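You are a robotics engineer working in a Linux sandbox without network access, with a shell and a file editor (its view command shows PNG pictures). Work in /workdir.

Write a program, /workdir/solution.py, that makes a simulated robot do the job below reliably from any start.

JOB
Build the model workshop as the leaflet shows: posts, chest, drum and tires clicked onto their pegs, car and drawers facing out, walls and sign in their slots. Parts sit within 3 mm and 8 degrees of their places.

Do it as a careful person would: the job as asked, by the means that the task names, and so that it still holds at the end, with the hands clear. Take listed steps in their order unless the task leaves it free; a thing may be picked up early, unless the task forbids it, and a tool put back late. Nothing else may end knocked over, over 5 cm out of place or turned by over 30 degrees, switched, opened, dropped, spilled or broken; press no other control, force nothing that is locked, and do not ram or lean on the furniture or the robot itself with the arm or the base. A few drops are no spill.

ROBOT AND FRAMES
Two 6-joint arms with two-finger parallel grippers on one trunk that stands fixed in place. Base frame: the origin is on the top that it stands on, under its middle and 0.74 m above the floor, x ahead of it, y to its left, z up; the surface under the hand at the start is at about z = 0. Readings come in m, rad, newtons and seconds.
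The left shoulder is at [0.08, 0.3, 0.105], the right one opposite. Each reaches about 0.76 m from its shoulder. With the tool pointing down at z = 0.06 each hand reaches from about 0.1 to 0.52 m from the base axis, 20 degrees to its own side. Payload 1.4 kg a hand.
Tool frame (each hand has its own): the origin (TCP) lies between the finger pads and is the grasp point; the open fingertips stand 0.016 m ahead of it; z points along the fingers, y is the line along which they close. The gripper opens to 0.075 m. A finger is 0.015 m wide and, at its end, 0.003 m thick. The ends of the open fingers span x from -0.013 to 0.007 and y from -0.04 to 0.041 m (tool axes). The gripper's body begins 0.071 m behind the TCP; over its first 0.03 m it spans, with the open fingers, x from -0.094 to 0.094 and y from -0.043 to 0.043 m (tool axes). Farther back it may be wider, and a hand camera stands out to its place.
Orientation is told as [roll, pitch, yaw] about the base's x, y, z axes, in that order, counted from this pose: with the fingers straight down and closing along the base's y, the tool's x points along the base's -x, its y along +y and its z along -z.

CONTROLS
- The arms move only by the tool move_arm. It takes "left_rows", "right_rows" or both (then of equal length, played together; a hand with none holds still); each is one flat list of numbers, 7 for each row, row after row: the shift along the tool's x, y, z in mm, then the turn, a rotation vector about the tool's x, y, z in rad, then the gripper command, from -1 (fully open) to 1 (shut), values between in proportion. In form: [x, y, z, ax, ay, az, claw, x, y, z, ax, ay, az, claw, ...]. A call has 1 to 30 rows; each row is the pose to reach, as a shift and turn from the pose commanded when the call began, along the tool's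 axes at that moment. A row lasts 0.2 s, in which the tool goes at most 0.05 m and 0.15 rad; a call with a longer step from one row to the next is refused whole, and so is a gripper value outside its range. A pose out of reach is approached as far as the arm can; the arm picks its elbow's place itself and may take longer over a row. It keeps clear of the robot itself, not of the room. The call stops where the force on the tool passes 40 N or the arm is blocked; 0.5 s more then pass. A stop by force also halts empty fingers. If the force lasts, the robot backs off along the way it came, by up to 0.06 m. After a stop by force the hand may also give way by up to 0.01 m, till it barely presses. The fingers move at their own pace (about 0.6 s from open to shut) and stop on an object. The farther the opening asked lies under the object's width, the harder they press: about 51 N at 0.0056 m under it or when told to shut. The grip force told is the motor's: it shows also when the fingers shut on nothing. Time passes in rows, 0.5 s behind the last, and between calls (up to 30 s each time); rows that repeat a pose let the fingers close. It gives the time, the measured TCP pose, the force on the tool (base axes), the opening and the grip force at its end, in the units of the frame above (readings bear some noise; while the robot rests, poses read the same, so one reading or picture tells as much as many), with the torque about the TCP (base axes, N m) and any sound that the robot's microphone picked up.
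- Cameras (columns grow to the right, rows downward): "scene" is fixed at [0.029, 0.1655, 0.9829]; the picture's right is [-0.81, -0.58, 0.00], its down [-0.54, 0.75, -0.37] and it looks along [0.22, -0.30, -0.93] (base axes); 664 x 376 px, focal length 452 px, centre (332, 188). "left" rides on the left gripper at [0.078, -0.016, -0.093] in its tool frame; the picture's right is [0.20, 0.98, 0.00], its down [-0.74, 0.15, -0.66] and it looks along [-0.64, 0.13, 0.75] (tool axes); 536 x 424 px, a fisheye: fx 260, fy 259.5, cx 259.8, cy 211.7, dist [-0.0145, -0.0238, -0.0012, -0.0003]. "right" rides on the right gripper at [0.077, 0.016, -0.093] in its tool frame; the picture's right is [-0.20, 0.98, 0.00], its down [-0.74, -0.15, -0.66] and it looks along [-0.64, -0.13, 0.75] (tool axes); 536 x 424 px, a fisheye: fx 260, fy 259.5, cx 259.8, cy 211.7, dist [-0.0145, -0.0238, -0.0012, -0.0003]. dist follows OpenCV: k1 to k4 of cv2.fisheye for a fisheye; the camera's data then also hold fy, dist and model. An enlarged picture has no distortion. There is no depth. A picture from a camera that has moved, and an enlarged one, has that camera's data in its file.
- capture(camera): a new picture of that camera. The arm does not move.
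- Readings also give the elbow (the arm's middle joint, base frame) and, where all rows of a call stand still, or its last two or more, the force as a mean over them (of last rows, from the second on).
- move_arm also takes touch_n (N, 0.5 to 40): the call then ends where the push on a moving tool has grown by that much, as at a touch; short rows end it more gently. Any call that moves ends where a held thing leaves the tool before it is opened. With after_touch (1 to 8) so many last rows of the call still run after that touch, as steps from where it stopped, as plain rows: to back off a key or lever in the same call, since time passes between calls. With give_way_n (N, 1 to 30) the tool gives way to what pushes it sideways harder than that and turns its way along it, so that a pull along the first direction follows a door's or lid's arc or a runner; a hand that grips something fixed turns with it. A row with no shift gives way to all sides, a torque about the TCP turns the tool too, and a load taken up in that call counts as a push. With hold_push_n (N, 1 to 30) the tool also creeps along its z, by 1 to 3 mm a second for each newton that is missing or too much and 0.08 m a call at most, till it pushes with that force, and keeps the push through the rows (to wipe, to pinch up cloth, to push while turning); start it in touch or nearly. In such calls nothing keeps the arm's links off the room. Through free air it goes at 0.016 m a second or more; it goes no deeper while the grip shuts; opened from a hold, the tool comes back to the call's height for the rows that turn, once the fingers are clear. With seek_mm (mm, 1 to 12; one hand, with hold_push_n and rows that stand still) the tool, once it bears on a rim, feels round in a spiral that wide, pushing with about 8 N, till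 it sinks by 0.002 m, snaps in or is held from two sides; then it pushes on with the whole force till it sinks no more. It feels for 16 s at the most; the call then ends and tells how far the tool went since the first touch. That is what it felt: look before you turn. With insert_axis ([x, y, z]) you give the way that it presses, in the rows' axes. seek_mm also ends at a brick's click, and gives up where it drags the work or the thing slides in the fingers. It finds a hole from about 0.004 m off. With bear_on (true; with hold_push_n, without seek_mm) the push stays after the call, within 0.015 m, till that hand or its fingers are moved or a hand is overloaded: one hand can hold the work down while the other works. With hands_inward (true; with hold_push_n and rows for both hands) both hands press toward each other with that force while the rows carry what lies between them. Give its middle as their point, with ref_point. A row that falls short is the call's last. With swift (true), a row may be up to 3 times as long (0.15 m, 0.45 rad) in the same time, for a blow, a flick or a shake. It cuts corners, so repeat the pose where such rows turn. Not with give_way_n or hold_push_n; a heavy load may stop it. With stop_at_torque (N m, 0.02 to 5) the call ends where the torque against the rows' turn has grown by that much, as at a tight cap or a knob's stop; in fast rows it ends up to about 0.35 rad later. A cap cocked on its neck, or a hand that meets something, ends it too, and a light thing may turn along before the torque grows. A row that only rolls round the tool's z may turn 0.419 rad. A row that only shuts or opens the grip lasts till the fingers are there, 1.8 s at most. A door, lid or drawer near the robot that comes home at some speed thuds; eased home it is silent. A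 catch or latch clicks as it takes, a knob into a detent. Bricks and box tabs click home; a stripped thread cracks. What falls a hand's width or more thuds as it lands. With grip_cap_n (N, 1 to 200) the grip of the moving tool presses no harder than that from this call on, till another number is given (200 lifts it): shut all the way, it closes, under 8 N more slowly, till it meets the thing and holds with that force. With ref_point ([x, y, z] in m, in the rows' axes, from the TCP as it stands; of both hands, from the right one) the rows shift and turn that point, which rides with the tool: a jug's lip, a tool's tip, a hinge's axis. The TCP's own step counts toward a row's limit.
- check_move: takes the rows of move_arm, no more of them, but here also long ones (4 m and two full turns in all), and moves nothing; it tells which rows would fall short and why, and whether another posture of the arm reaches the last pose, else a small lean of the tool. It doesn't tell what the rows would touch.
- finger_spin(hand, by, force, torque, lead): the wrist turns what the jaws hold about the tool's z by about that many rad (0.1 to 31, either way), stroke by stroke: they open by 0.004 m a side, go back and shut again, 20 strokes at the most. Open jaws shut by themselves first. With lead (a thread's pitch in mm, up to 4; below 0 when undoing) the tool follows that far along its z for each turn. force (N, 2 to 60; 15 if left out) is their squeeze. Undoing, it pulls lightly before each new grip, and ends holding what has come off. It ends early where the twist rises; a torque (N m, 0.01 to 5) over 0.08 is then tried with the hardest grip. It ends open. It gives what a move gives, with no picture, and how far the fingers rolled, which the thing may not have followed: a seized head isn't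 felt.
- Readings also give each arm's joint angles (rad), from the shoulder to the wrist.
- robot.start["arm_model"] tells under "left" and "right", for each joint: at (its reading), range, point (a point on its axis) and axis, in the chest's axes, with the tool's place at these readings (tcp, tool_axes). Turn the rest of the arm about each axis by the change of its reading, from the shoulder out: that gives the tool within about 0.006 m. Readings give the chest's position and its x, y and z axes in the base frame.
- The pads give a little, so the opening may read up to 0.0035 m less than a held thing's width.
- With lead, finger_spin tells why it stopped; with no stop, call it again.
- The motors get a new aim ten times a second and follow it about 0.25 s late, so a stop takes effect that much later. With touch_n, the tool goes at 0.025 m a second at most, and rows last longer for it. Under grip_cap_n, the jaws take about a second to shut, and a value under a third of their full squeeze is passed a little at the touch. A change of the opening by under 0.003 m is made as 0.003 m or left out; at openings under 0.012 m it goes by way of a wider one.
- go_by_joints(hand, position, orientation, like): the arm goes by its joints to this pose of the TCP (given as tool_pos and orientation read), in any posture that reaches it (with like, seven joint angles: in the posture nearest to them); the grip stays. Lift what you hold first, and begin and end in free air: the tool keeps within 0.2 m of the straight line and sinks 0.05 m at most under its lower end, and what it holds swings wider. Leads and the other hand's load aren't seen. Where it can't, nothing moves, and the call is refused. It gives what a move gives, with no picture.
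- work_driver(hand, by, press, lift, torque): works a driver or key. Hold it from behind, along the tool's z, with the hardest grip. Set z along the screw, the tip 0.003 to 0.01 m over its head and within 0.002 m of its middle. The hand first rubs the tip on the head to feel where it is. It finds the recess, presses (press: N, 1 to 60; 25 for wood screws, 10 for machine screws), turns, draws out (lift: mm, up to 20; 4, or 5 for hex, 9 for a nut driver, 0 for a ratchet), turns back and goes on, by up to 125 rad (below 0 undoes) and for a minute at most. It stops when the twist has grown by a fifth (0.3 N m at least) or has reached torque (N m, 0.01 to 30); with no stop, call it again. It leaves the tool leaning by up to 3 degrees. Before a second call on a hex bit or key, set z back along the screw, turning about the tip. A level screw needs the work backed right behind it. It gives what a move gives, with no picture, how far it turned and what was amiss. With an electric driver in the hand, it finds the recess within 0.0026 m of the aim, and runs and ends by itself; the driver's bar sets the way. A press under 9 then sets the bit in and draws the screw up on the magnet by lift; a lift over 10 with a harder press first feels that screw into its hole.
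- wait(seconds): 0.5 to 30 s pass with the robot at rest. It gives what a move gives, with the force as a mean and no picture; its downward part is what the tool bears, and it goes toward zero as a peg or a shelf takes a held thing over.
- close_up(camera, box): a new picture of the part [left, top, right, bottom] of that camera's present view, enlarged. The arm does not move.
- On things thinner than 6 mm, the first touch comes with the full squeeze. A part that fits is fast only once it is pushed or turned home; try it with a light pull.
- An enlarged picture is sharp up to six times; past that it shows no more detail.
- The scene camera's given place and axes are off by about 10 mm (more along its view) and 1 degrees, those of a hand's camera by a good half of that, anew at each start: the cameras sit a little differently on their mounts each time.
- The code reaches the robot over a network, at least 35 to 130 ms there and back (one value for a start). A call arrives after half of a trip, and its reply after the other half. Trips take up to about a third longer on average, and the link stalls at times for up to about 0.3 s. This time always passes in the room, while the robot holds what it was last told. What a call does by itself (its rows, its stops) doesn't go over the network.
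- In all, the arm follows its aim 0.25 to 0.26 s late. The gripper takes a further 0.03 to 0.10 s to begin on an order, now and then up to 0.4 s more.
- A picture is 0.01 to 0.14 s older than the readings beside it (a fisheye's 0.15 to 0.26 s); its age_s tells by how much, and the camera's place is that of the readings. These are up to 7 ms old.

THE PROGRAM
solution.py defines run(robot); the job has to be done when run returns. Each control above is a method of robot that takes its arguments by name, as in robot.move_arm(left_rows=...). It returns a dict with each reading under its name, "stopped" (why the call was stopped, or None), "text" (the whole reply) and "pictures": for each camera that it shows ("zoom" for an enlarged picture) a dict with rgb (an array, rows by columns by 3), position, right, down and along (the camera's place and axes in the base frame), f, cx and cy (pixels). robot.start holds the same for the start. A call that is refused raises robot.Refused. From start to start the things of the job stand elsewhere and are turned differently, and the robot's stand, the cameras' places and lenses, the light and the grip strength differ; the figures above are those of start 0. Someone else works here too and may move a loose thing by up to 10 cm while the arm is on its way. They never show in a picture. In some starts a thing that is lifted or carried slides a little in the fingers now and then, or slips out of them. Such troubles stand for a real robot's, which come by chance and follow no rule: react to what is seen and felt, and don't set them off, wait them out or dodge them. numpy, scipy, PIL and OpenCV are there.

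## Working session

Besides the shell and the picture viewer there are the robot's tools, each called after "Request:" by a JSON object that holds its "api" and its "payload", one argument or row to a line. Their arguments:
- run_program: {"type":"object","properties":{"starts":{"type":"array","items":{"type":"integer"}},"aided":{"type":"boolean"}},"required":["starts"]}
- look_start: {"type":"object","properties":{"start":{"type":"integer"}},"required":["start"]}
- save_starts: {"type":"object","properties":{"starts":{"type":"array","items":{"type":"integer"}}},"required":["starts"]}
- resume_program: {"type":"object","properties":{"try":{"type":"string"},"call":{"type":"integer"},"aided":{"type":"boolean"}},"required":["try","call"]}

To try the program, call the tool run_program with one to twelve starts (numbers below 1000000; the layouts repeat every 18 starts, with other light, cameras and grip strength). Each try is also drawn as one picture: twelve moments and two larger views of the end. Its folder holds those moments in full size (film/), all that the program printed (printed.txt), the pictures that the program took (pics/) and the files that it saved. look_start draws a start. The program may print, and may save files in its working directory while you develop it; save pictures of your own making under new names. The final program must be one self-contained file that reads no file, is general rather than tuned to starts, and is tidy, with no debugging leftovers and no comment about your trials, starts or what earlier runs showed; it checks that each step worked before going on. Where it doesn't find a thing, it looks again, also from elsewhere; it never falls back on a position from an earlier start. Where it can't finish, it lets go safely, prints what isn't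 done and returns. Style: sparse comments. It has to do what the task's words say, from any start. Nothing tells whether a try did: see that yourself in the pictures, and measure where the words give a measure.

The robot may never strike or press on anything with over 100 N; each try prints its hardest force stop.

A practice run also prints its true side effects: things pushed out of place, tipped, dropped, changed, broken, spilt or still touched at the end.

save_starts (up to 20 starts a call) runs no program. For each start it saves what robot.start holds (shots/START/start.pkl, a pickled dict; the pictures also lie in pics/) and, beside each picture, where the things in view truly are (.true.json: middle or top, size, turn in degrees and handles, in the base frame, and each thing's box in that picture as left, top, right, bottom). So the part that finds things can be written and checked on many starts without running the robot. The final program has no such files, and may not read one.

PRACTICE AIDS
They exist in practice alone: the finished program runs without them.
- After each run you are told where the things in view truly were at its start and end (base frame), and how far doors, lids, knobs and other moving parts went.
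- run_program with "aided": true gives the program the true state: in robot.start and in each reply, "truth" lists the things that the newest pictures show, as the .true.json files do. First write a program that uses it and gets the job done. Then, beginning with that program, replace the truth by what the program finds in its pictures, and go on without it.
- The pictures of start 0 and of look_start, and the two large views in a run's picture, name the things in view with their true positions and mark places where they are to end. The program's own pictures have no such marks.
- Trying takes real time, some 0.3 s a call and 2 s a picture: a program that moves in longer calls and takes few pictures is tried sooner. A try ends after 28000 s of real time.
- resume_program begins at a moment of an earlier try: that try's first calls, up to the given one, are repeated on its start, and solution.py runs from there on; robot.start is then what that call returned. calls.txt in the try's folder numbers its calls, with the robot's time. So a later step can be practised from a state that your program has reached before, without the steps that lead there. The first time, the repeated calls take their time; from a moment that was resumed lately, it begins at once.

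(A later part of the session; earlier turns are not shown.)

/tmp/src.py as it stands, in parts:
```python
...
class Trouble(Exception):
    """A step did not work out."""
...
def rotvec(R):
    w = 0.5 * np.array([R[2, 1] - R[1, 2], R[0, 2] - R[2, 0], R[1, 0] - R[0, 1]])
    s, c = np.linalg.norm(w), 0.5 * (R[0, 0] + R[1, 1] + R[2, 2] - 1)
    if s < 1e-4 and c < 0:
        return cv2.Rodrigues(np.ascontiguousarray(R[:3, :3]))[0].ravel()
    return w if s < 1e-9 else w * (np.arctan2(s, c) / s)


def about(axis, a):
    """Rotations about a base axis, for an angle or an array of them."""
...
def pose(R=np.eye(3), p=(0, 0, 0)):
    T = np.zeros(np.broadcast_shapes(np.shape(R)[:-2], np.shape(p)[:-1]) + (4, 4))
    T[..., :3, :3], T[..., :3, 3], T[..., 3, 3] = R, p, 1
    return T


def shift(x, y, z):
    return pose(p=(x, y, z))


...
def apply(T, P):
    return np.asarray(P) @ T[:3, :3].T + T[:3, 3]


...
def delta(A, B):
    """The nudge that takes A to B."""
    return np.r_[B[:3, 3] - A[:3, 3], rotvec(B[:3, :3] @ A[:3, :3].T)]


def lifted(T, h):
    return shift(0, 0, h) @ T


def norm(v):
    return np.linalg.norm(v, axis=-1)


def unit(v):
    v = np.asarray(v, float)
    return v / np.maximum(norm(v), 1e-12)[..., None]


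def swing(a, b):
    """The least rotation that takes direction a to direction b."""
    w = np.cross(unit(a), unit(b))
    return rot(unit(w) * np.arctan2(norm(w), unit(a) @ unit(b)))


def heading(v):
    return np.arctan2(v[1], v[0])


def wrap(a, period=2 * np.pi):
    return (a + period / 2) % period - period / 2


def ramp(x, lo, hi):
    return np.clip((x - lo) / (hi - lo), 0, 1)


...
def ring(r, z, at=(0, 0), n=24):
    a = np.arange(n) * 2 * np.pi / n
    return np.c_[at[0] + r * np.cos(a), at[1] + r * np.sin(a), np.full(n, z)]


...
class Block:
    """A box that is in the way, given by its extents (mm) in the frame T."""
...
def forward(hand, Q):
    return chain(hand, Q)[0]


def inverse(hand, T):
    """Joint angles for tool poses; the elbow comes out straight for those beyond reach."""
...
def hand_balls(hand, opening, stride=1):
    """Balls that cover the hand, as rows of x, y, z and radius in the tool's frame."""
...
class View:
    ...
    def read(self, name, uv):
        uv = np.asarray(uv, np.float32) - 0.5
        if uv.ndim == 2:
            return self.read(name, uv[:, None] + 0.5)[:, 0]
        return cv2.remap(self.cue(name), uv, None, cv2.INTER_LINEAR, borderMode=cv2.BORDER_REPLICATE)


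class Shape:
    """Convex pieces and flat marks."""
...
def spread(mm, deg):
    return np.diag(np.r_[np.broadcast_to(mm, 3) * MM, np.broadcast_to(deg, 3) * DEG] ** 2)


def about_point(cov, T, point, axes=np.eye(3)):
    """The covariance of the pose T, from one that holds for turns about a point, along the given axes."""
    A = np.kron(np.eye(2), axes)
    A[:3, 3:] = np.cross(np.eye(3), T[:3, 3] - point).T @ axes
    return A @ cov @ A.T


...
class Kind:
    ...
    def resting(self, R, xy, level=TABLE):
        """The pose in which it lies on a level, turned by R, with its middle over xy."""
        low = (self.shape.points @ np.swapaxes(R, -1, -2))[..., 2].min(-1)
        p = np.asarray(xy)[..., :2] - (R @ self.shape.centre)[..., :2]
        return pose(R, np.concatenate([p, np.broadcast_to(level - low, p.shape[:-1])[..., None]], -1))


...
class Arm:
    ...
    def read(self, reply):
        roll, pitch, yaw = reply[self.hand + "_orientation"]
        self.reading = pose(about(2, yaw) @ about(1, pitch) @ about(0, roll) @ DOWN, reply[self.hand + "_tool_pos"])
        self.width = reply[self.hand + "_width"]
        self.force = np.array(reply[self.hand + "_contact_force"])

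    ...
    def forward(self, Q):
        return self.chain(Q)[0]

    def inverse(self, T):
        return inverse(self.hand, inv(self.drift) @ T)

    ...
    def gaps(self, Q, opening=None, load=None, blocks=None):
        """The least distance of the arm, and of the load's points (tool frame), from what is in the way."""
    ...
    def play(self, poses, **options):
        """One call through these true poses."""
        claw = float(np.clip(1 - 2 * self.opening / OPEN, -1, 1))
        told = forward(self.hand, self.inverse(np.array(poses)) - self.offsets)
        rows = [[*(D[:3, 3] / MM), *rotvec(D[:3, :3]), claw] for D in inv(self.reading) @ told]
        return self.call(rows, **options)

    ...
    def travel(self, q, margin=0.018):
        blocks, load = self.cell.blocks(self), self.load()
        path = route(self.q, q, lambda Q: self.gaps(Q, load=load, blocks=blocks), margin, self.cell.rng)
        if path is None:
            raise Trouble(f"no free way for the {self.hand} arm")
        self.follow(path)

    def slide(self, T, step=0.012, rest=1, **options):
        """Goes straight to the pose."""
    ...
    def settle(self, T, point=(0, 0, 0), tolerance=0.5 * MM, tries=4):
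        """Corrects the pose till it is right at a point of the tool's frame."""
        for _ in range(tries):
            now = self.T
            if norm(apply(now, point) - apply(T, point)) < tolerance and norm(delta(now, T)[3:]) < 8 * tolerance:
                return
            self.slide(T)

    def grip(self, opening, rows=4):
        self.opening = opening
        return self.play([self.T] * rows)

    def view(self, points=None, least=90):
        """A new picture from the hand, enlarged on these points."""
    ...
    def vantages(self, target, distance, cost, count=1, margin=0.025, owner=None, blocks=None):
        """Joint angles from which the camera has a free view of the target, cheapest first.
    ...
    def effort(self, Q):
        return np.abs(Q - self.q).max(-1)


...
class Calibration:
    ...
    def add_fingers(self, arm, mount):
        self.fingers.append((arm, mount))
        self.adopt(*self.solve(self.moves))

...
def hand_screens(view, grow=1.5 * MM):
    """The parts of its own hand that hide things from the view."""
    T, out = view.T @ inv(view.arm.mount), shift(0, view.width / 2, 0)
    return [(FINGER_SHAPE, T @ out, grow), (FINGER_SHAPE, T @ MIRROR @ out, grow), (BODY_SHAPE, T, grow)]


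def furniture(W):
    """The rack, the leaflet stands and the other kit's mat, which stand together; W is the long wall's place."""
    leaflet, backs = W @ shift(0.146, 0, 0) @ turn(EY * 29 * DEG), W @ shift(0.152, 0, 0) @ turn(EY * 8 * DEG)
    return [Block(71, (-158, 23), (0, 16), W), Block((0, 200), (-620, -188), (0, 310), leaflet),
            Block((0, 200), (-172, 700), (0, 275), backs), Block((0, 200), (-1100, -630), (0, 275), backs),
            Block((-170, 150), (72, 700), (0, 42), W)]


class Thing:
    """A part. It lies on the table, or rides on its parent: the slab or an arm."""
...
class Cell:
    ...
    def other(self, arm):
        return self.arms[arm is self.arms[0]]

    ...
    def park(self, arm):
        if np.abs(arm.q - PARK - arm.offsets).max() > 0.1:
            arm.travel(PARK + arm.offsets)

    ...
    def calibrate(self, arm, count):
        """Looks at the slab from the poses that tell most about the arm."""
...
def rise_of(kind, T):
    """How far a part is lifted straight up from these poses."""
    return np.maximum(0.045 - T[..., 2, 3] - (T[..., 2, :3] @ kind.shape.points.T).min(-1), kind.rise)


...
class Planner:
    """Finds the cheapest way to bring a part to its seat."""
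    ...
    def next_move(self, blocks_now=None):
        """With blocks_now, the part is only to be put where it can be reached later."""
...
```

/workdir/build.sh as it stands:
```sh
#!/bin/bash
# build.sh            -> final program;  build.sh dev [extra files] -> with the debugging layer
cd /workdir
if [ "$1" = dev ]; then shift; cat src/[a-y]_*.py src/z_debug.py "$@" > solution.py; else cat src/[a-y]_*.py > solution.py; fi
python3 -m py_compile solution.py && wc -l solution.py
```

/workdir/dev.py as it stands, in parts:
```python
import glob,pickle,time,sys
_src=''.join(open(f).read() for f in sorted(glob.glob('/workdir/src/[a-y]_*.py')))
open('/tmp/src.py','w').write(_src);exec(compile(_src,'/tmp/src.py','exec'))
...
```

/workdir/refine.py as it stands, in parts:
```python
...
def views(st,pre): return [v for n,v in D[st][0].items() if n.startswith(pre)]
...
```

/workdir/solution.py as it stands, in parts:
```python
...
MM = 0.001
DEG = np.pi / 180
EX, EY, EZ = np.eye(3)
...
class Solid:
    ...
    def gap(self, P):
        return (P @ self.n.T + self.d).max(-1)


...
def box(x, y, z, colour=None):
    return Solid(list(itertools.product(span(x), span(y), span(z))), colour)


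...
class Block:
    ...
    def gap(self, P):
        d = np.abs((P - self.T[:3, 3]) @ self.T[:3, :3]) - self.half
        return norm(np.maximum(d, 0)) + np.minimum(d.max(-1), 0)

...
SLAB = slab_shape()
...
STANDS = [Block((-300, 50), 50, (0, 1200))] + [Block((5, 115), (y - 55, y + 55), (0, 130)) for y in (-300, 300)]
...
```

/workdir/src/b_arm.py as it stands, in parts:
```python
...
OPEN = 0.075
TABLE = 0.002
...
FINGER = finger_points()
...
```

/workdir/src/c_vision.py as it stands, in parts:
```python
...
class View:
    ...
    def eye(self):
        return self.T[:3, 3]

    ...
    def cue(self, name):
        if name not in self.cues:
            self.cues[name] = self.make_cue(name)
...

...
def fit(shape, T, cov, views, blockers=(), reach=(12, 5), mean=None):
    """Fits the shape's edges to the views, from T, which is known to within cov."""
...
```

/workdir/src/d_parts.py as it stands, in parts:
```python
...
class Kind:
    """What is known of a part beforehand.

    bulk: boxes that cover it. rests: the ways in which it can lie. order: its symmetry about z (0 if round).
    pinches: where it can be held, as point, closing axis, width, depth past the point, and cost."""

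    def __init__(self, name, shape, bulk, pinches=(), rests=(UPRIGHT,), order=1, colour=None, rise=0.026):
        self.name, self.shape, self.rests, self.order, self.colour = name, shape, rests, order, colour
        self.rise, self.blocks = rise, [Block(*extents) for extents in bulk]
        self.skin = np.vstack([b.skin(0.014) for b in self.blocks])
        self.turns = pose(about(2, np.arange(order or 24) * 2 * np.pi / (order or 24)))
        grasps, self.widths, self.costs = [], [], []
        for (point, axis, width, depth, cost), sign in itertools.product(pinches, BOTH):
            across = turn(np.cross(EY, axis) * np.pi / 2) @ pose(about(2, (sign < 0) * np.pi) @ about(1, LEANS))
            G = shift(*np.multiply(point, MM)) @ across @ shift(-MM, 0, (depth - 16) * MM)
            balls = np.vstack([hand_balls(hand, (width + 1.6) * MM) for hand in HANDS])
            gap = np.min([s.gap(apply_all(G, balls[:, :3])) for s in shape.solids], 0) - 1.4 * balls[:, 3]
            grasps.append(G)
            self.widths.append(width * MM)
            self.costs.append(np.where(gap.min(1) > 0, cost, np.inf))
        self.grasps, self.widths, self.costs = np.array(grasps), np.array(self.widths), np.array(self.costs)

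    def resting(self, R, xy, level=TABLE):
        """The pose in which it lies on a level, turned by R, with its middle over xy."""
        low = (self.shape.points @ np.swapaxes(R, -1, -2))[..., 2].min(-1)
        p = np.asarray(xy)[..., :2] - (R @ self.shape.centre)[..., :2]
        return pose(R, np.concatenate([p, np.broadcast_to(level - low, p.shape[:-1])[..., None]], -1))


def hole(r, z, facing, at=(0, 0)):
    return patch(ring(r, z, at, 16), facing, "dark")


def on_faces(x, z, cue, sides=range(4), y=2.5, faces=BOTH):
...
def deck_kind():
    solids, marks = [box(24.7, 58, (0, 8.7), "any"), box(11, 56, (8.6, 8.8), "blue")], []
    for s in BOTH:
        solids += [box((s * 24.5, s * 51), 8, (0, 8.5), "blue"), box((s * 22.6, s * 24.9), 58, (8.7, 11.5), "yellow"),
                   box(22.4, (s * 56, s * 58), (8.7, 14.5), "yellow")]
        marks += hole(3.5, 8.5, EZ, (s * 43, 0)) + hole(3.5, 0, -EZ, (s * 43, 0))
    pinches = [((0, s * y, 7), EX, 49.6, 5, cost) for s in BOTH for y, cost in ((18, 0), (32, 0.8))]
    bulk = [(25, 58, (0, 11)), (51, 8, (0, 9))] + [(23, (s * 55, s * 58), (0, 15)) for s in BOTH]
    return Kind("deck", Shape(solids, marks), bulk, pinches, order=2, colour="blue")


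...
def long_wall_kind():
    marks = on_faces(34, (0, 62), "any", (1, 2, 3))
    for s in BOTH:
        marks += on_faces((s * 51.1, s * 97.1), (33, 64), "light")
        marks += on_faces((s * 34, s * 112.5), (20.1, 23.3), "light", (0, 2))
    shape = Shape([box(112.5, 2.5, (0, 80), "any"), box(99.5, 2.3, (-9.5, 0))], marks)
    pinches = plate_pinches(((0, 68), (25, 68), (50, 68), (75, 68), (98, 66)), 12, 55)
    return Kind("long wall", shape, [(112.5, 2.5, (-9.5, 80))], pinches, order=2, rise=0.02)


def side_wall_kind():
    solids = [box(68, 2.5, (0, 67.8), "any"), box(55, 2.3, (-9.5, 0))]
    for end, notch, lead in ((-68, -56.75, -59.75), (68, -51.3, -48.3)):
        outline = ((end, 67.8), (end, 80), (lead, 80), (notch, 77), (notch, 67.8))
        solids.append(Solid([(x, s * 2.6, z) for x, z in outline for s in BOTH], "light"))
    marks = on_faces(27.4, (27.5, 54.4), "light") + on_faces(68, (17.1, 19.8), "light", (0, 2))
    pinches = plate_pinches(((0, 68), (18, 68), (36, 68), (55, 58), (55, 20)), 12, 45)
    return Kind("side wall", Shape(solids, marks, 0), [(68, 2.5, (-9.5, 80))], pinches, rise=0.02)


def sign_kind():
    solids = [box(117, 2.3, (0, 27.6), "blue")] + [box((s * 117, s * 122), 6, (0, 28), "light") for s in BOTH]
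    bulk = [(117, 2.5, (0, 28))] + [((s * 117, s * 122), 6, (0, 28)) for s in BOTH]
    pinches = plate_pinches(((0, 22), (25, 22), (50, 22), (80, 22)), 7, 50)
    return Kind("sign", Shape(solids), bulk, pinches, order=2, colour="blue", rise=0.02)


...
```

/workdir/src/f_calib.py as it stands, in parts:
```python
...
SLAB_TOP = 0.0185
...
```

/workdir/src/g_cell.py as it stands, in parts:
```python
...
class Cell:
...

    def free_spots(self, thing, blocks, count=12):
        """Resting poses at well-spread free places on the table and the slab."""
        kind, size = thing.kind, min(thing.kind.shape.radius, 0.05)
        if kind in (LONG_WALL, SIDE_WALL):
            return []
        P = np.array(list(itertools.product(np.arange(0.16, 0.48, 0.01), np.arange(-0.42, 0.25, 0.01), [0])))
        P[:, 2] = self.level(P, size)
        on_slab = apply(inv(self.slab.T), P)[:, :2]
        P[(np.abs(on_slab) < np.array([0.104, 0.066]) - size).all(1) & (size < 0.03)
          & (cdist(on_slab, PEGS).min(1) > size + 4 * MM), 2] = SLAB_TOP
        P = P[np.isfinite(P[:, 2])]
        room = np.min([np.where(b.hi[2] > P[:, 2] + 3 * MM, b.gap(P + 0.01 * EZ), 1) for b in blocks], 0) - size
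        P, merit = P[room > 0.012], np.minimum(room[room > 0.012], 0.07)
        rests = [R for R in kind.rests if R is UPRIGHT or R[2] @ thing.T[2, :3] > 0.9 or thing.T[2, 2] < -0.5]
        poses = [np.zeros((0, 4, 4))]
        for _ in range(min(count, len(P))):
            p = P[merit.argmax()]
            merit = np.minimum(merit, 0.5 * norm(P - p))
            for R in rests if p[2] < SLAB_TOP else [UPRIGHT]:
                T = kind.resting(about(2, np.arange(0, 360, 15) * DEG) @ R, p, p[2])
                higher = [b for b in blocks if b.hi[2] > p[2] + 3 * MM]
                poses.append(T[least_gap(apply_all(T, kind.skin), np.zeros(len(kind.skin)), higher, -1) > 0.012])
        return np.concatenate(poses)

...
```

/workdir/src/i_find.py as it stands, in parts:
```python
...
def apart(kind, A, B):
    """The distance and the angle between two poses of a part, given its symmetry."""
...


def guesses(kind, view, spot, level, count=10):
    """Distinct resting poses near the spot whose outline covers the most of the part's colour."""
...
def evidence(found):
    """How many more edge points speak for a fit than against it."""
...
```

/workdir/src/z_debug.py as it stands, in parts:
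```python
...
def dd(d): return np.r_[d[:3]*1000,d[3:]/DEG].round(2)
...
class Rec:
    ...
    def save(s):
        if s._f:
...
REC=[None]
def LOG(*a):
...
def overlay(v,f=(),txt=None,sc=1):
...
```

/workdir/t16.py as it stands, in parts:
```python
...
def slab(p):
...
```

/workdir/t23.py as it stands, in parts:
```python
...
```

View /workdir/v/a.png

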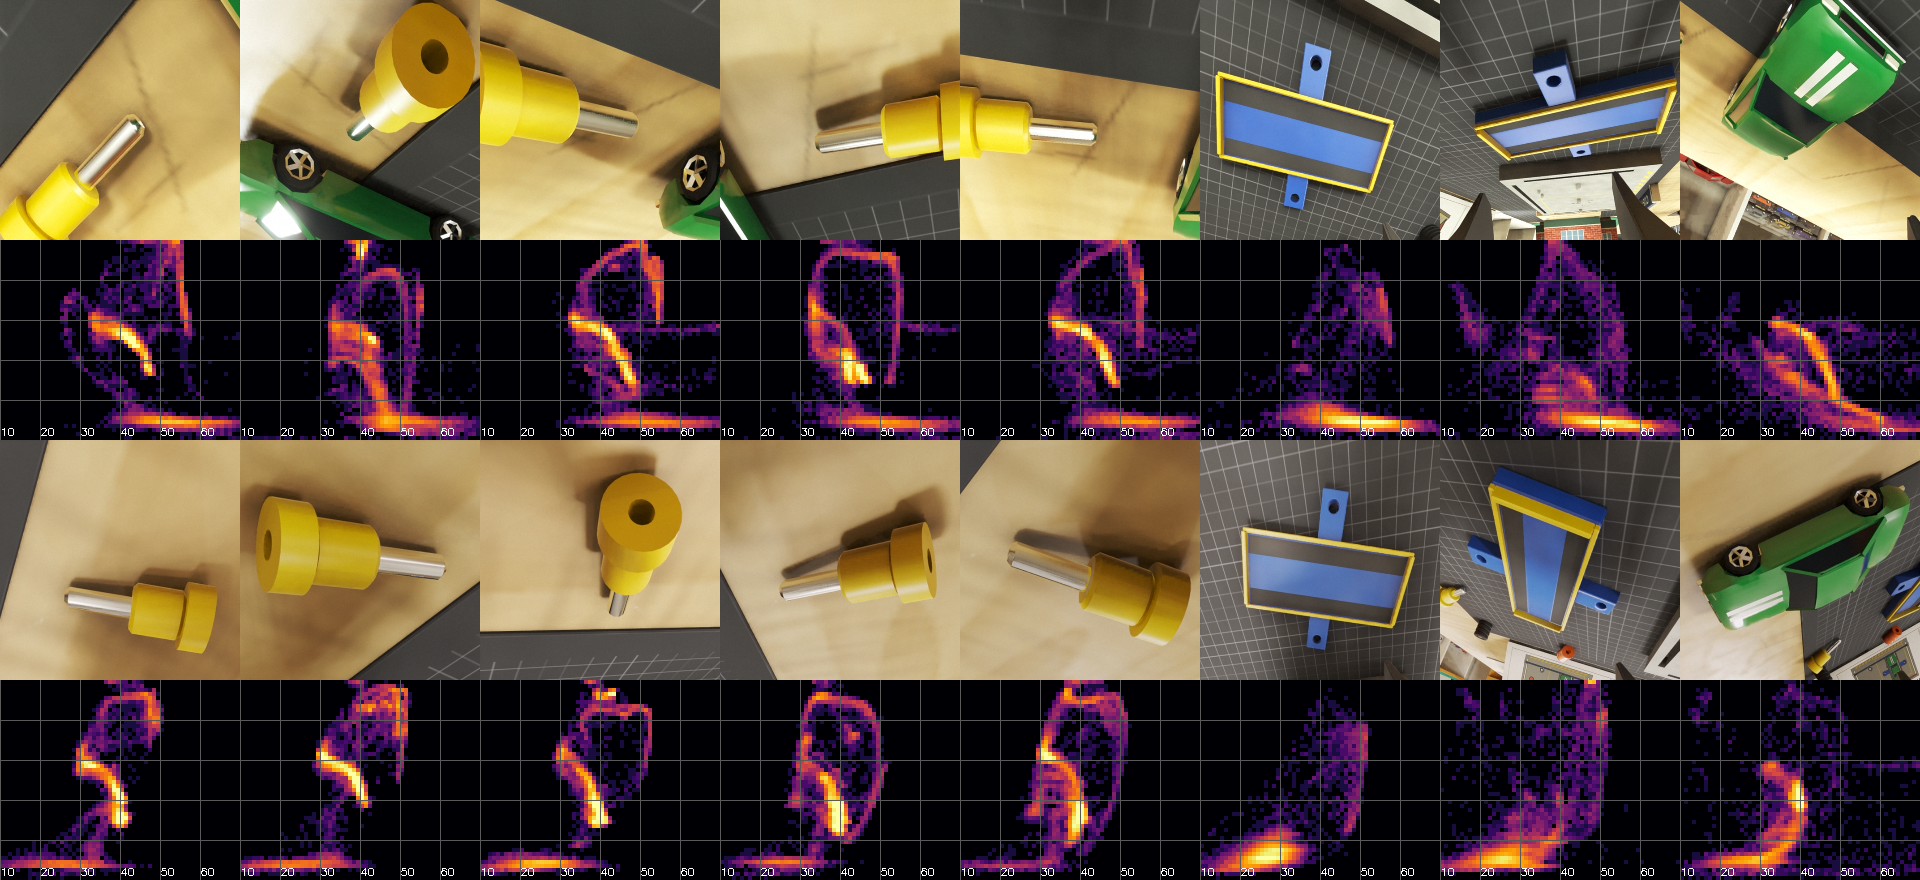

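```bash
cd /workdir && cat > ed.py <<'E'
def sub(f,a,b,n=1):
    f=f if '/' in f else [x for x in __import__('glob').glob('/workdir/src/'+f+'_*.py')][0]
    s=open(f).read();assert s.count(a)>=1,(f,a);open(f,'w').write(s.replace(a,b) if n==0 else s.replace(a,b,n))
E
python3 - <<'E'
from ed import sub
sub('c','''# Middle hue, its half width (degrees), and the saturations between which the colour sets in.
HUES = {"yellow": (52, 9, 0.30, 0.60), "orange": (22, 11, 0.35, 0.70), "red": (357, 14, 0.15, 0.50),
        "blue": (220, 22, 0.15, 0.45), "green": (128, 35, 0.15, 0.45), "brick": (10, 13, 0.25, 0.50)}''','''# Middle hue and half width (degrees), the saturations between which the colour sets in, and their slope away from wood.
HUES = {"yellow": (47, 13, 0.47, 0.62, 0.017), "orange": (21, 10, 0.45, 0.65, -0.02), "red": (357, 14, 0.15, 0.5, 0),
        "blue": (220, 22, 0.15, 0.45, 0), "green": (128, 35, 0.15, 0.45, 0)}''')
sub('c','''        middle, half, lo, hi = HUES[name]
        near = ramp(np.abs(wrap(hue - middle, 360)), half + 5, half - 2)
        return (near * ramp(sat, lo, hi) * ramp(val, 0.06, 0.14)).astype(np.float32)''','''        middle, half, lo, hi, slope = HUES[name]
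        off = wrap(hue - middle, 360)
        return np.float32(ramp(np.abs(off), half + 5, half - 2) * ramp(sat + slope * off, lo, hi) * ramp(val, 0.06, 0.14))''')
sub('i','2 * view.cue(kind.colour) - 1','view.cue(kind.colour) - 0.3')
E
OMP_NUM_THREADS=1 python3 t23.py post coup drum tire | cut -c1-130
```

```text
13 tire0 0.06 0.19 8: -25 0.26 up[-1. -0.  0.] -24 | 9: -29 0.24 up[-1.  0. -0.] 158 | 1: -49 0.17 up[-1. -0.  0.] 70
13 tire1 0.06 0.18 1: 120 0.79 up[ 0.  -0.1  1. ] -2 | 0: 75 0.72 up[ 0.  0. -1.] 0 | 2: 23 0.50 up[-1.   0.   0.1] -79
13 tire2 0.06 0.17 0: 91 0.68 up[ 0. -0.  1.] -6 | 1: 45 0.58 up[ 0.  0. -1.] -2 | 3: -31 0.27 up[-1. -0. -0.] -24
13 tire3 0.06 0.19 0: 99 0.71 up[0. 0. 1.] -3 | 1: 65 0.67 up[ 0.  0. -1.] -3 | 3: -2 0.39 up[-1.  -0.  -0.1] 80
13 tire4 0.06 0.17 7: 101 0.83 up[ 0. -0.  1.] -4 | 6: 24 0.55 up[ 0.  0. -1.] -2 | 9: -6 0.36 up[-1. -0. -0.] -0
13 post0 0.07 0.16 0: 69 0.73 up[-1.   0.  -0.1] -2 | 2: -34 0.13 up[-0. -0.  1.] -0 | 4: -36 0.11 up[-1.  -0.  -0.1] 112
13 post1 0.06 0.20 0: 74 0.67 up[-1.  -0.  -0.2] 2 | 5: -37 0.20 up[-1.   0.  -0.2] -92 | 1: -38 0.24 up[-1.   0.  -0.2] 62
13 post2 0.07 0.18 0: 71 0.68 up[-1.   0.  -0.2] -7 | 1: -27 0.27 up[-1.   0.  -0.1] 163 | 3: -44 0.16 up[-1.  -0.  -0.2] -156
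13 post3 0.06 0.16 0: 69 0.75 up[-1.  -0.  -0.2] 1 | 1: -30 0.18 up[-1.  -0.  -0.2] -172 | 2: -44 0.17 up[-1.   0.  -0.2] 114
13 post4 0.06 0.14 0: 59 0.70 up[-1.  -0.  -0.1] -2 | 2: -36 0.17 up[-1.   0.  -0.1] 169 | 3: -42 0.15 up[-1.   0.  -0.2] -35
13 drum0 0.06 0.32 1: 93 0.66 up[-1.   0.1  0. ] -42 | 0: 50 0.56 up[-1.  0. -0.] 138 | 8: -39 0.28 up[-1. -0.  0.] -133
13 drum1 0.07 0.33 0: 79 0.65 up[-1.  -0.1 -0. ] -44 | 1: 37 0.50 up[-1.  -0.   0.1] 136 | 3: -29 0.30 up[-1.  -0.  -0.1] -25
13 drum2 0.08 0.33 1: 119 0.71 up[-1. -0. -0.] -42 | 0: 75 0.63 up[-1. -0.  0.] 137 | 4: -65 0.23 up[-1. -0.  0.] -60
13 drum3 0.08 0.32 0: 87 0.69 up[-1. -0. -0.] -43 | 1: 67 0.61 up[-1. -0.  0.] 136 | 8: -33 0.28 up[-0.1  0.   1. ] -2
13 drum4 0.08 0.43 1: 123 0.73 up[-1. -0. -0.] -42 | 0: 77 0.66 up[-1. -0. -0.] 138 | 3: -59 0.23 up[ 0.1 -0.1  1. ] 3
13 coupe0 0.07 0.27 1: 218 0.71 up[-0. -0.  1.] 179 | 0: 20 0.43 up[0. 0. 1.] -1 | 7: -178 0.09 up[ 0. -0.  1.] 89
13 coupe1 0.07 0.26 0: 202 0.74 up[ 0. -0.  1.] 180 | 1: -81 0.27 up[ 0.  -0.1  1. ] -3 | 6: -97 0.19 up[-0.  0.  1.] 83
13 coupe2 0.07 0.26 0: 169 0.69 up[-0. -0.  1.] 180 | 1: -10 0.38 up[0. 0. 1.] -0 | 4: -135 0.17 up[ 0. -0.  1.] 91
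13 coupe3 0.07 0.28 1: 147 0.63 up[ 0. -0.  1.] 180 | 0: -105 0.24 up[ 0.1 -0.   1. ] -3 | 7: -114 0.08 up[-0.  -0.1  1. ] 86
13 coupe4 0.08 0.26 1: 165 0.67 up[ 0. -0.  1.] 179 | 7: -98 0.12 up[-0.  0.  1.] -95 | 0: -110 0.22 up[0. 0. 1.] -1
7 tire0 0.08 0.18 3: -21 0.12 up[-0.  0. -1.] 4 | 9: -22 0.10 up[-1. -0. -0.] -113 | 8: -23 0.11 up[-1.  0.  0.] -74
7 tire1 0.08 0.19 0: 66 0.71 up[-0.  -0.1  1. ] 3 | 1: 41 0.66 up[-0. -0. -1.] -1 | 4: 26 0.63 up[-1.  0. -0.] 2
7 tire2 0.06 0.18 0: 39 0.58 up[-0.  0.  1.] 2 | 4: 12 0.47 up[-1.  -0.1  0. ] 100 | 1: 7 0.44 up[-0. -0. -1.] 0
7 tire3 0.06 0.20 0: -35 0.25 up[-1.  0.  0.] 5 | 1: -58 0.21 up[-1.  -0.  -0.1] -173 | 6: -62 0.12 up[-1.   0.  -0.1] -107
7 tire4 0.06 0.18 1: 75 0.61 up[0. 0. 1.] 1 | 0: 31 0.52 up[-0.  0. -1.] -0 | 8: -23 0.29 up[-1.  0. -0.] 99
7 coupe0 0.06 0.23 1: 273 0.81 up[ 0. -0.  1.] 58 | 0: -8 0.39 up[-0.  0.  1.] -122 | 5: -111 0.06 up[-0.  0.  1.] 15
7 coupe1 0.06 0.25 1: 156 0.75 up[0. 0. 1.] 58 | 0: 13 0.43 up[-0. -0.  1.] -122 | 5: -78 0.10 up[-0.1 -0.   1. ] 6
7 coupe2 0.06 0.22 1: -33 0.35 up[ 0. -0.  1.] 59 | 4: -93 0.14 up[-0.  0.  1.] -180 | 5: -120 0.14 up[0. 0. 1.] -2
7 coupe3 0.05 0.21 1: 112 0.62 up[-0.  0.  1.] 58 | 0: -70 0.25 up[-0.  0.  1.] -120 | 3: -89 0.13 up[-0.  0.  1.] -78
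7 coupe4 0.06 0.35 1: -74 0.27 up[-0.  -0.1  1. ] 51 | 0: -77 0.24 up[0. 0. 1.] -123 | 2: -118 0.11 up[0.  0.1 1. ] 97
0 post0 0.09 0.29 0: 78 0.73 up[-1.  -0.  -0.2] 12 | 4: -47 0.17 up[-1.  -0.  -0.1] 116 | 5: -56 0.20 up[-1.   0.  -0.1] -173
0 post1 0.10 0.36 0: 129 0.73 up[-1.  -0.  -0.2] 13 | 5: -53 0.22 up[-1.   0.  -0.1] -155 | 3: -90 0.12 up[-1.  -0.  -0.2] 152
0 post2 0.09 0.31 0: 82 0.72 up[-1.   0.  -0.2] 14 | 2: -45 0.22 up[-1.   0.  -0.2] 64 | 4: -64 0.12 up[-1.   0.  -0.1] 131
0 post3 0.09 0.30 0: 44 0.56 up[-1.  0.  0.] -1 | 4: -31 0.26 up[-1.  0. -0.] -179 | 5: -51 0.19 up[-1.  -0.  -0.1] 103
0 post4 0.10 0.19 0: 20 0.47 up[-1.  -0.  -0.2] 18 | 2: -37 0.22 up[-1.   0.  -0.2] 136 | 5: -67 0.11 up[-0.  -0.1  1. ] -2
0 coupe0 0.05 0.25 0: 192 0.73 up[-0.  0.  1.] -7 | 1: 21 0.44 up[-0. -0.  1.] 173 | 7: -172 0.09 up[-0. -0.  1.] 83
0 coupe1 0.06 0.25 1: -58 0.28 up[ 0.1 -0.   1. ] -2 | 0: -86 0.24 up[0.  0.1 1. ] 171 | 3: -147 0.09 up[-0.1 -0.   1. ] -146
0 coupe2 0.06 0.22 7: -51 0.22 up[ 0. -0.  1.] 83 | 1: -89 0.22 up[-0.1  0.   1. ] -9 | 0: -94 0.21 up[0. 0. 1.] 169
0 coupe3 0.06 0.28 0: 174 0.65 up[-0.  0.  1.] -7 | 1: -9 0.39 up[-0.1 -0.   1. ] 173 | 5: -183 0.10 up[ 0. -0.  1.] -97
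0 coupe4 0.06 0.26 0: 163 0.64 up[-0.  0.  1.] -8 | 1: -126 0.20 up[ 0.  -0.1  1. ] 171 | 7: -160 0.10 up[-0.  0.  1.] 84
```

```bash
cd /workdir && python3 - <<'E'
from ed import sub
sub('g','''    def free_spots(self, thing, blocks, count=12):''','''    def level(self, P):
        """The height of what bears a thing at these places."""
        z = np.zeros(np.shape(P)[:-1])
        for T, x, y, top in ((self.rack, (-145, 135), (-650, 37), TABLE), (self.rack, 71, (-158, 23), 0.016),
                             (self.slab.T, 120, 80, SLAB_TOP)):
            z = np.where(Block(x, y, 500, T).gap(P) < 0, top, z)
        return z

    def even(self, P, size):
        return np.ptp(self.level(np.asarray(P)[..., None, :] + ring(size, 0, n=8)), axis=-1) == 0

    def free_spots(self, thing, blocks, count=12):''')
sub('g','''        P[:, 2] = self.level(P, size)
        on_slab = apply(inv(self.slab.T), P)[:, :2]
        P[(np.abs(on_slab) < np.array([0.104, 0.066]) - size).all(1) & (size < 0.03)
          & (cdist(on_slab, PEGS).min(1) > size + 4 * MM), 2] = SLAB_TOP
        P = P[np.isfinite(P[:, 2])]
''','''        P[:, 2] = self.level(P)
        on_slab = apply(inv(self.slab.T), P)[:, :2]
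        roomy = (np.abs(on_slab) < np.array([0.104, 0.066]) - size).all(1) & (cdist(on_slab, PEGS).min(1) > size + 4 * MM)
        P = P[np.where(P[:, 2] > TABLE, roomy & (size < 0.03), self.even(P, size + 4 * MM))]
''')
sub('d','''order=1, colour=None, rise=0.026):
        self.name, self.shape, self.rests, self.order, self.colour = name, shape, rests, order, colour
        self.rise, self.blocks = rise, [Block(*extents) for extents in bulk]''','''order=1, colour=None, sink=7):
        self.name, self.shape, self.rests, self.order, self.colour = name, shape, rests, order, colour
        self.sink, self.rise = sink * MM, max(sink + 9, 22) * MM
        self.blocks = [Block(*extents) for extents in bulk]''')
sub('d','order=2, colour="blue")','order=2, colour="blue", sink=19)')
sub('d','pinches, order=2, rise=0.02)','pinches, order=2, sink=9.5)')
sub('d','pinches, rise=0.02)','pinches, sink=9.5)')
sub('d','colour="blue", rise=0.02)','colour="blue", sink=12)')
sub('d','''    pinches: where it can be held, as point, closing axis, width, depth past the point, and cost."""''','''    pinches: where it can be held, as point, closing axis, width, depth past the point, and cost.
    sink: how far it goes down into its seat."""''')
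sub('d','''        return pose(R, np.concatenate([p, np.broadcast_to(level - low, p.shape[:-1])[..., None]], -1))
''','''        return pose(R, np.concatenate([p, np.broadcast_to(level - low, p.shape[:-1])[..., None]], -1))

    def levelled(self, T):
        """The nearest turn in which it can rest."""
        ups = (np.array(self.rests)[:, 2] @ self.turns[:, :3, :3]).reshape(-1, 3)
        return swing(T[:3, :3] @ ups[(ups @ T[2, :3]).argmax()], EZ) @ T[:3, :3]
''')
E
cat >> src/i_find.py <<'E'


def finger_marks(opening):
    line = np.array([(6.5, 23, -48), (6.5, 14.4, -28), (6.5, 6.7, -8), (6.3, 2.9, 16), (6.3, 0.1, 16), (-5.1, 0.1, 16),
                     (-27.8, 0.1, -13)]) * MM + [0, opening / 2, 0]
    marks = []
    for s in BOTH:
        P = line * [1, s, 1]
        marks += [(a, b, away, unit(0.6 * EX - EZ), "dark", 1.0)
                  for a, b, away in zip(P, P[1:], [s * EY] * 3 + [EZ, EZ, unit(EZ - EX)])]
    return Shape([box(1, 1, (-300, -299))], marks)


class Finder(Cell):
    def screens(self, view, thing):
        others = [(t.kind.shape, t.T, MM) for t in self.things if t is not thing and t is not self.slab]
        return hand_screens(view) + others

    def refit(self, kind, T, cov, view, thing=None, mm=4, mean=None):
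        """Fits a part that may be this many mm off in the picture."""
        pixels = mm * MM * view.f[0] / norm(apply(T, kind.shape.centre) - view.eye)
        reach = [r for r in (pixels, 0.4 * pixels) if r > 8] + [8, 5, 3]
        return fit(kind.shape, T, cov, [view], self.screens(view, thing), reach, mean)

    def fit_resting(self, kind, T, view, thing=None, mm=4):
        middle = apply(T, kind.shape.centre)
        mean = kind.resting(kind.levelled(T), middle, self.level(middle))
        tilt = (4 if self.even(middle, kind.shape.radius) else 7) * min(1, 0.03 / kind.shape.radius)
        cov = about_point(spread((mm, mm, 1.5), (tilt, tilt, 2 * mm)), mean, middle)
        return self.refit(kind, mean, cov, view, thing, mm)

    def zoom(self, arm, middle, size):
        return arm.view(middle + np.vstack([np.eye(3), -np.eye(3)]) * size)

    def visit(self, arm, target, distance, cost, owner=None):
        """Brings the camera to the cheapest free view of the target; cost takes the directions from it."""
        self.park(self.other(arm))
        Q = arm.vantages(target, distance, lambda E, Q: cost(unit(E[:, :3, 3] - target)) + 0.05 * arm.effort(Q),
                         margin=0.018, owner=owner)
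        if len(Q):
            arm.travel(Q[0])
        return len(Q) > 0

    def sight_fingers(self, arm):
        """Ties the camera to the fingertips, seen against the slab."""
        arm.opening = OPEN
        self.park(self.other(arm))
        over = apply(self.slab.T, 0.045 * EZ)
        for q in arm.vantages(self.slab.T[:3, 3], (0.15, 0.19), lambda E, Q: norm(arm.forward(Q)[:, :3, 3] - over), 3, 0.012):
            arm.travel(q)
            view = arm.view(apply(arm.T, [[0, -0.06, -0.02], [0, 0.06, -0.02], [0, 0, 0.03]]))
            view.T = arm.mount
            found = fit(finger_marks(view.width), np.eye(4), spread(3, 0.6), [view], (), (30, 15, 6, 3))
            if found.share > 0.7:
                return self.calibration.add_fingers(arm, inv(found.T) @ arm.mount)

    def identify(self, arm, kind, spot, thing=None):
        """How a part near the spot lies, from as many views as it takes to tell; None if it is not there."""
        size = kind.shape.radius + 0.012
        view = self.zoom(arm, spot, size)
        fits = [self.fit_resting(kind, T, view, thing) for T in guesses(kind, view, spot, self.level(spot))]
        rivals, seen = [[evidence(f), f.T] for f in fits], [unit(view.eye - spot)]
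        if max(f.share for f in fits) < 0.4:
            return None
        for _ in range(4):
            rivals.sort(key=lambda r: -r[0])
            lead, T = rivals[0]
            rivals = rivals[:1] + [r for r in rivals if r[0] > lead - 40 and apart(kind, r[1], T)[1] > 0.5]
            if len(rivals) == 1 and lead > 25:
                break
            middle = apply(T, kind.shape.centre)

            def cost(d):
                return 4 * np.maximum(0.6 - d[:, 2], 0) - cdist(d, seen).min(1) - 0.5 * np.abs(d @ T[:3, 2])
            if not self.visit(arm, middle, (0.13, 0.2), cost, thing):
                break
            view = self.zoom(arm, middle, size)
            seen.append(unit(view.eye - middle))
            for rival in rivals:
                found = self.fit_resting(kind, rival[1], view, thing)
                rival[:] = rival[0] + evidence(found), found.T if found.share > 0.45 else rival[1]
        lead, T = max(rivals, key=lambda r: r[0])
        return T if lead > 25 else None
E
cat > src/j_hands.py <<'E'


# ---------------------------------------------------------------- handling the parts

class Worker(Finder):
    def plan(self, thing, seat):
        blocks = STANDS + self.fixed + [b for t in self.things if t is not thing for b in t.blocks()]
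        return Planner(self, thing, self.slab.T @ seat, blocks).next_move()

    def relook(self, arm, thing):
        view = self.zoom(arm, thing.middle, thing.kind.shape.radius + 6 * MM)
        if thing.kind in (LONG_WALL, SIDE_WALL, SIGN):
            found = self.refit(thing.kind, thing.T, spread((3, 3, 1.5), (0.7, 0.4, 1.5)), view, thing)
        else:
            found = self.fit_resting(thing.kind, thing.T, view, thing)
        SHOW(view, found, "relook", dd(delta(thing.T, found.T)))
        if found.share < 0.4:
            raise Trouble(f"the {thing.kind.name} is not where it was")
        thing.put(found.T)

    def above(self, T, opening, level):
        """The tool's pose, raised till the fingertips clear the level."""
        low = apply(T, hand_balls("right", opening)[:2 * len(FINGER), :3])[:, 2].min()
        return lifted(T, max(level + 2 * MM - low, 0))

    def shut(self, arm, thing, index):
        kind, grasp = thing.kind, thing.kind.grasps[index]
        off = inv(arm.T) @ thing.T @ grasp
        arm.grip(0)
        LOG("shut", round(arm.width / MM, 1), dd(delta(np.eye(4), off)))
        if not -4.5 * MM < arm.width - kind.widths[index[0]] < 2.5 * MM:
            raise Trouble(f"the grip on the {kind.name} is amiss")
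        arm.held, arm.index, thing.parent = thing, index, arm
        thing.local = pose(about(1, rotvec(off)[1]), off[:3, 3] * [1, 0, 1]) @ inv(grasp)

    def take(self, thing, move):
        arm, kind = move.arm, thing.kind
        grasp, snug = kind.grasps[move.index], kind.widths[move.index[0]] + 2 * CLEAR
        thing.put(move.start)
        rise = rise_of(kind, thing.T)
        q, wide = arm.inverse(lifted(thing.T @ grasp, rise)), min(snug + 0.02, OPEN)
        self.park(self.other(arm))
        arm.opening = wide if arm.gaps(q[None], wide)[0] > 5 * MM else snug
        arm.travel(q)
        self.relook(arm, thing)
        T = self.above(thing.T @ grasp, snug, self.level(thing.middle))
        arm.opening = snug
        arm.slide(lifted(T, 0.8 * rise), rest=2)
        arm.slide(lifted(T, 2 * MM), 0.008)
        arm.settle(T)
        self.shut(arm, thing, move.index)
        arm.slide(lifted(arm.T, rise), 0.008)

    def gauge(self, arm):
        """Measures how the part sits in the fingers."""
        thing, kind = arm.held, arm.held.kind
        view = arm.view(apply(thing.T, kind.shape.points * 1.3 - 0.3 * kind.shape.centre))
        cov = about_point(spread((1.5, 0.5, 1.5), (1, 4, 1)), thing.T, arm.T[:3, 3], arm.T[:3, :3])
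        found = self.refit(kind, thing.T, cov, view, thing, 3)
        SHOW(view, found, "gauge", dd(delta(np.eye(4), inv(arm.T) @ found.T @ inv(thing.local))))
        if found.share > 0.4:
            thing.put(found.T, arm)

    def check_slab(self, arm, near):
        view = self.zoom(arm, near, 0.075)
        T = self.slab.T
        mean = pose(about(2, heading(T[:, 0])), (*T[:2, 3], SLAB_TOP))
        found = self.refit(SLAB, T, spread((3, 3, 2), (0.5, 0.5, 1.5)), view, None, 6, mean)
        SHOW(view, found, "slab", dd(delta(T, found.T)))
        if found.share < 0.6:
            raise Trouble("the slab is not where it was")
        self.slab.put(found.T)

    def let_go(self, arm, rise):
        thing = arm.held
        thing.put(thing.T)
        arm.held = None
        arm.grip(thing.kind.widths[arm.index[0]] + 2 * CLEAR)
        arm.slide(lifted(arm.T, rise), 0.008)

    def set_down(self, thing, move):
        arm, kind = move.arm, thing.kind
        slant = inv(kind.grasps[move.index]) @ kind.grasps[move.release]
        rise = rise_of(kind, move.goal)
        arm.travel(arm.inverse(lifted(move.goal @ inv(thing.local) @ slant, rise)))
        self.gauge(arm)
        T, level = move.goal @ inv(thing.local) @ slant, self.level(move.goal[:3, 3])
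        T = lifted(T, level - apply(T @ thing.local, kind.shape.points)[:, 2].min())
        T = self.above(T, arm.width + 2 * CLEAR, level)
        arm.slide(lifted(T, 3 * MM), 0.008)
        arm.settle(T)
        self.let_go(arm, rise)
        thing.put(move.goal)

    def insert(self, thing, move):
        arm, kind = move.arm, thing.kind
        seat = inv(self.slab.T) @ move.goal

        def aim(height):
            return self.slab.T @ lifted(seat, height) @ inv(thing.local)

        foot = lambda: thing.local[:3, 3]
        arm.travel(arm.inverse(aim(kind.rise)))
        for height in (kind.sink + 3 * MM, kind.sink + 2 * MM):
            self.check_slab(arm, move.goal[:3, 3])
            self.gauge(arm)
            LOG("off", dd(delta(seat, inv(self.slab.T) @ thing.T)))
            arm.slide(aim(height), 0.006)
            arm.settle(aim(height), foot(), 0.3 * MM)
        LOG("gate", dd(delta(seat, inv(self.slab.T) @ thing.T)))
        down = -arm.T[2, :3]
        reply = arm.play([arm.T] * 5, hold_push_n=28, seek_mm=3, insert_axis=[float(v) for v in down])
        LOG(reply["text"].split("\n")[:3], arm.force)
        LOG("after", dd(delta(seat, inv(self.slab.T) @ thing.T)))
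        self.gauge(arm)
        self.check_slab(arm, move.goal[:3, 3])
        LOG("seen", dd(delta(seat, inv(self.slab.T) @ thing.T)))
        self.let_go(arm, kind.rise + 0.01)
        thing.put(self.slab.T @ seat, self.slab)
        thing.seat = seat
        self.check_slab(arm, move.goal[:3, 3])
        view = self.zoom(arm, thing.middle, kind.shape.radius + 6 * MM)
        found = self.refit(kind, thing.T, spread(2, 3), view, thing)
        SHOW(view, found, "seated", dd(delta(thing.T, found.T)))
E
cat >> src/z_debug.py <<'E'
def SHOW(v,f,name,*a):
    r=REC[0];LOG(name,f'share {f.share:.2f} n {f.count:.0f}',*a)
    if r._f: cv2.imwrite(f'o{r.n:04d}_{name}.jpg',overlay(v,f,f'{r.n} {name} {f.share:.2f}'),[1,85])
E
cat > exp/x2.py <<'E'

def truth(cell,name): return [t for t in cell.robot.start['truth'] if name in t['name']]
def tpose(t): return pose(about(2,t['yaw']*DEG),t['centre'])
def keep(views,name,v):
    views[name]=dict(n=REC[0].n,T=v.T,q=v.q,hand=v.arm.hand,width=v.width,mount=v.arm.mount);_pk.dump(views,open('views.pkl','wb'))
def run(robot):
    REC[0]=robot=Rec(robot)
    try: main(robot)
    except Exception: LOG(_tb.format_exc())
    finally: robot.save()
def main(robot):
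    t0=_tm.time();cell=Worker(robot);cal=cell.calibration;left,right=cell.arms;V={}
    cell.rise()
    for arm in (left,right): cell.calibrate(arm,7)
    LOG('misfit',round(cal.misfit),cal.moves)
    cell.slab=Thing(SLAB,cal.slab);cell.things.append(cell.slab)
    S=tpose(truth(cell,'slab')[0]);fix=shift(*(cal.slab[:2,3]-S[:2,3]),0)
    for arm,targets in ((left,((.36,.24),(.22,.15))),(right,((.22,-.06),(.42,-.04),(.42,-.3),(.24,-.3)))):
        for k,p in enumerate(targets):
            if cell.visit(arm,np.r_[p,0.01],(0.27,0.34),lambda d:-3*d[:,2]): keep(V,f'survey{arm.hand}{k}',arm.view())
            else: LOG('no survey',p)
    W=fix@tpose(truth(cell,'long')[0]);W[2,3]=0;cell.rack=W;cell.fixed=furniture(W)+[Block(1000,1000,(0,32),owner='unknown')]
    cell.things+=[Thing(LONG_WALL,lifted(W,.0165))]+[Thing(SIDE_WALL,W@shift(0,y,.0165)) for y in(-.045,-.09)]
    t=truth(cell,'sign')[0];T=fix@tpose(t);T[2,3]=t['foot_top_z'][0];cell.things.append(Thing(SIGN,T))
    for nm,kind in (('deck',DECK),('coupe',CAR),('post',POST),('chest',CHEST),('drum',DRUM),('stack',TIRES)):
        for t in truth(cell,nm):
            p=apply(fix,t['centre']);arm=right if p[1]<0.1 else left
            cell.visit(arm,p,(0.18,0.25),lambda d:-2*d[:,2])
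            T=cell.identify(arm,kind,p)
            LOG(nm,t['centre'],t['yaw'],t['tilt'],None if T is None else (apply(T,kind.shape.centre),T[2,:3],T[:3,2]))
            if T is not None: cell.things.append(Thing(kind,T))
    cell.fixed.pop()
    for arm in (left,right): m=arm.mount;cell.sight_fingers(arm);LOG('fingers',dd(delta(m,arm.mount)))
    LOG('real',_tm.time()-t0)
    for kind,seat in STEPS[:7]:
        thing=None
        for n in range(4):
            c=[(cell.plan(t,seat),t) for t in ([thing] if thing else cell.things) if t.kind is kind and t.seat is None]
            move,thing=min([x for x in c if x[0]],key=lambda x:x[0].cost)
            LOG('====',kind.name,move.arm.hand,move.end,round(move.cost,1),move.index,move.release,'tilt',np.arccos(-(move.goal@kind.grasps[move.release])[2,2])/DEG)
            cell.take(thing,move)
            if move.end=='seat': cell.insert(thing,move);break
            cell.set_down(thing,move)
    LOG('real',_tm.time()-t0)
E
./build.sh dev exp/x2.py
```

```text
1732 solution.py
```

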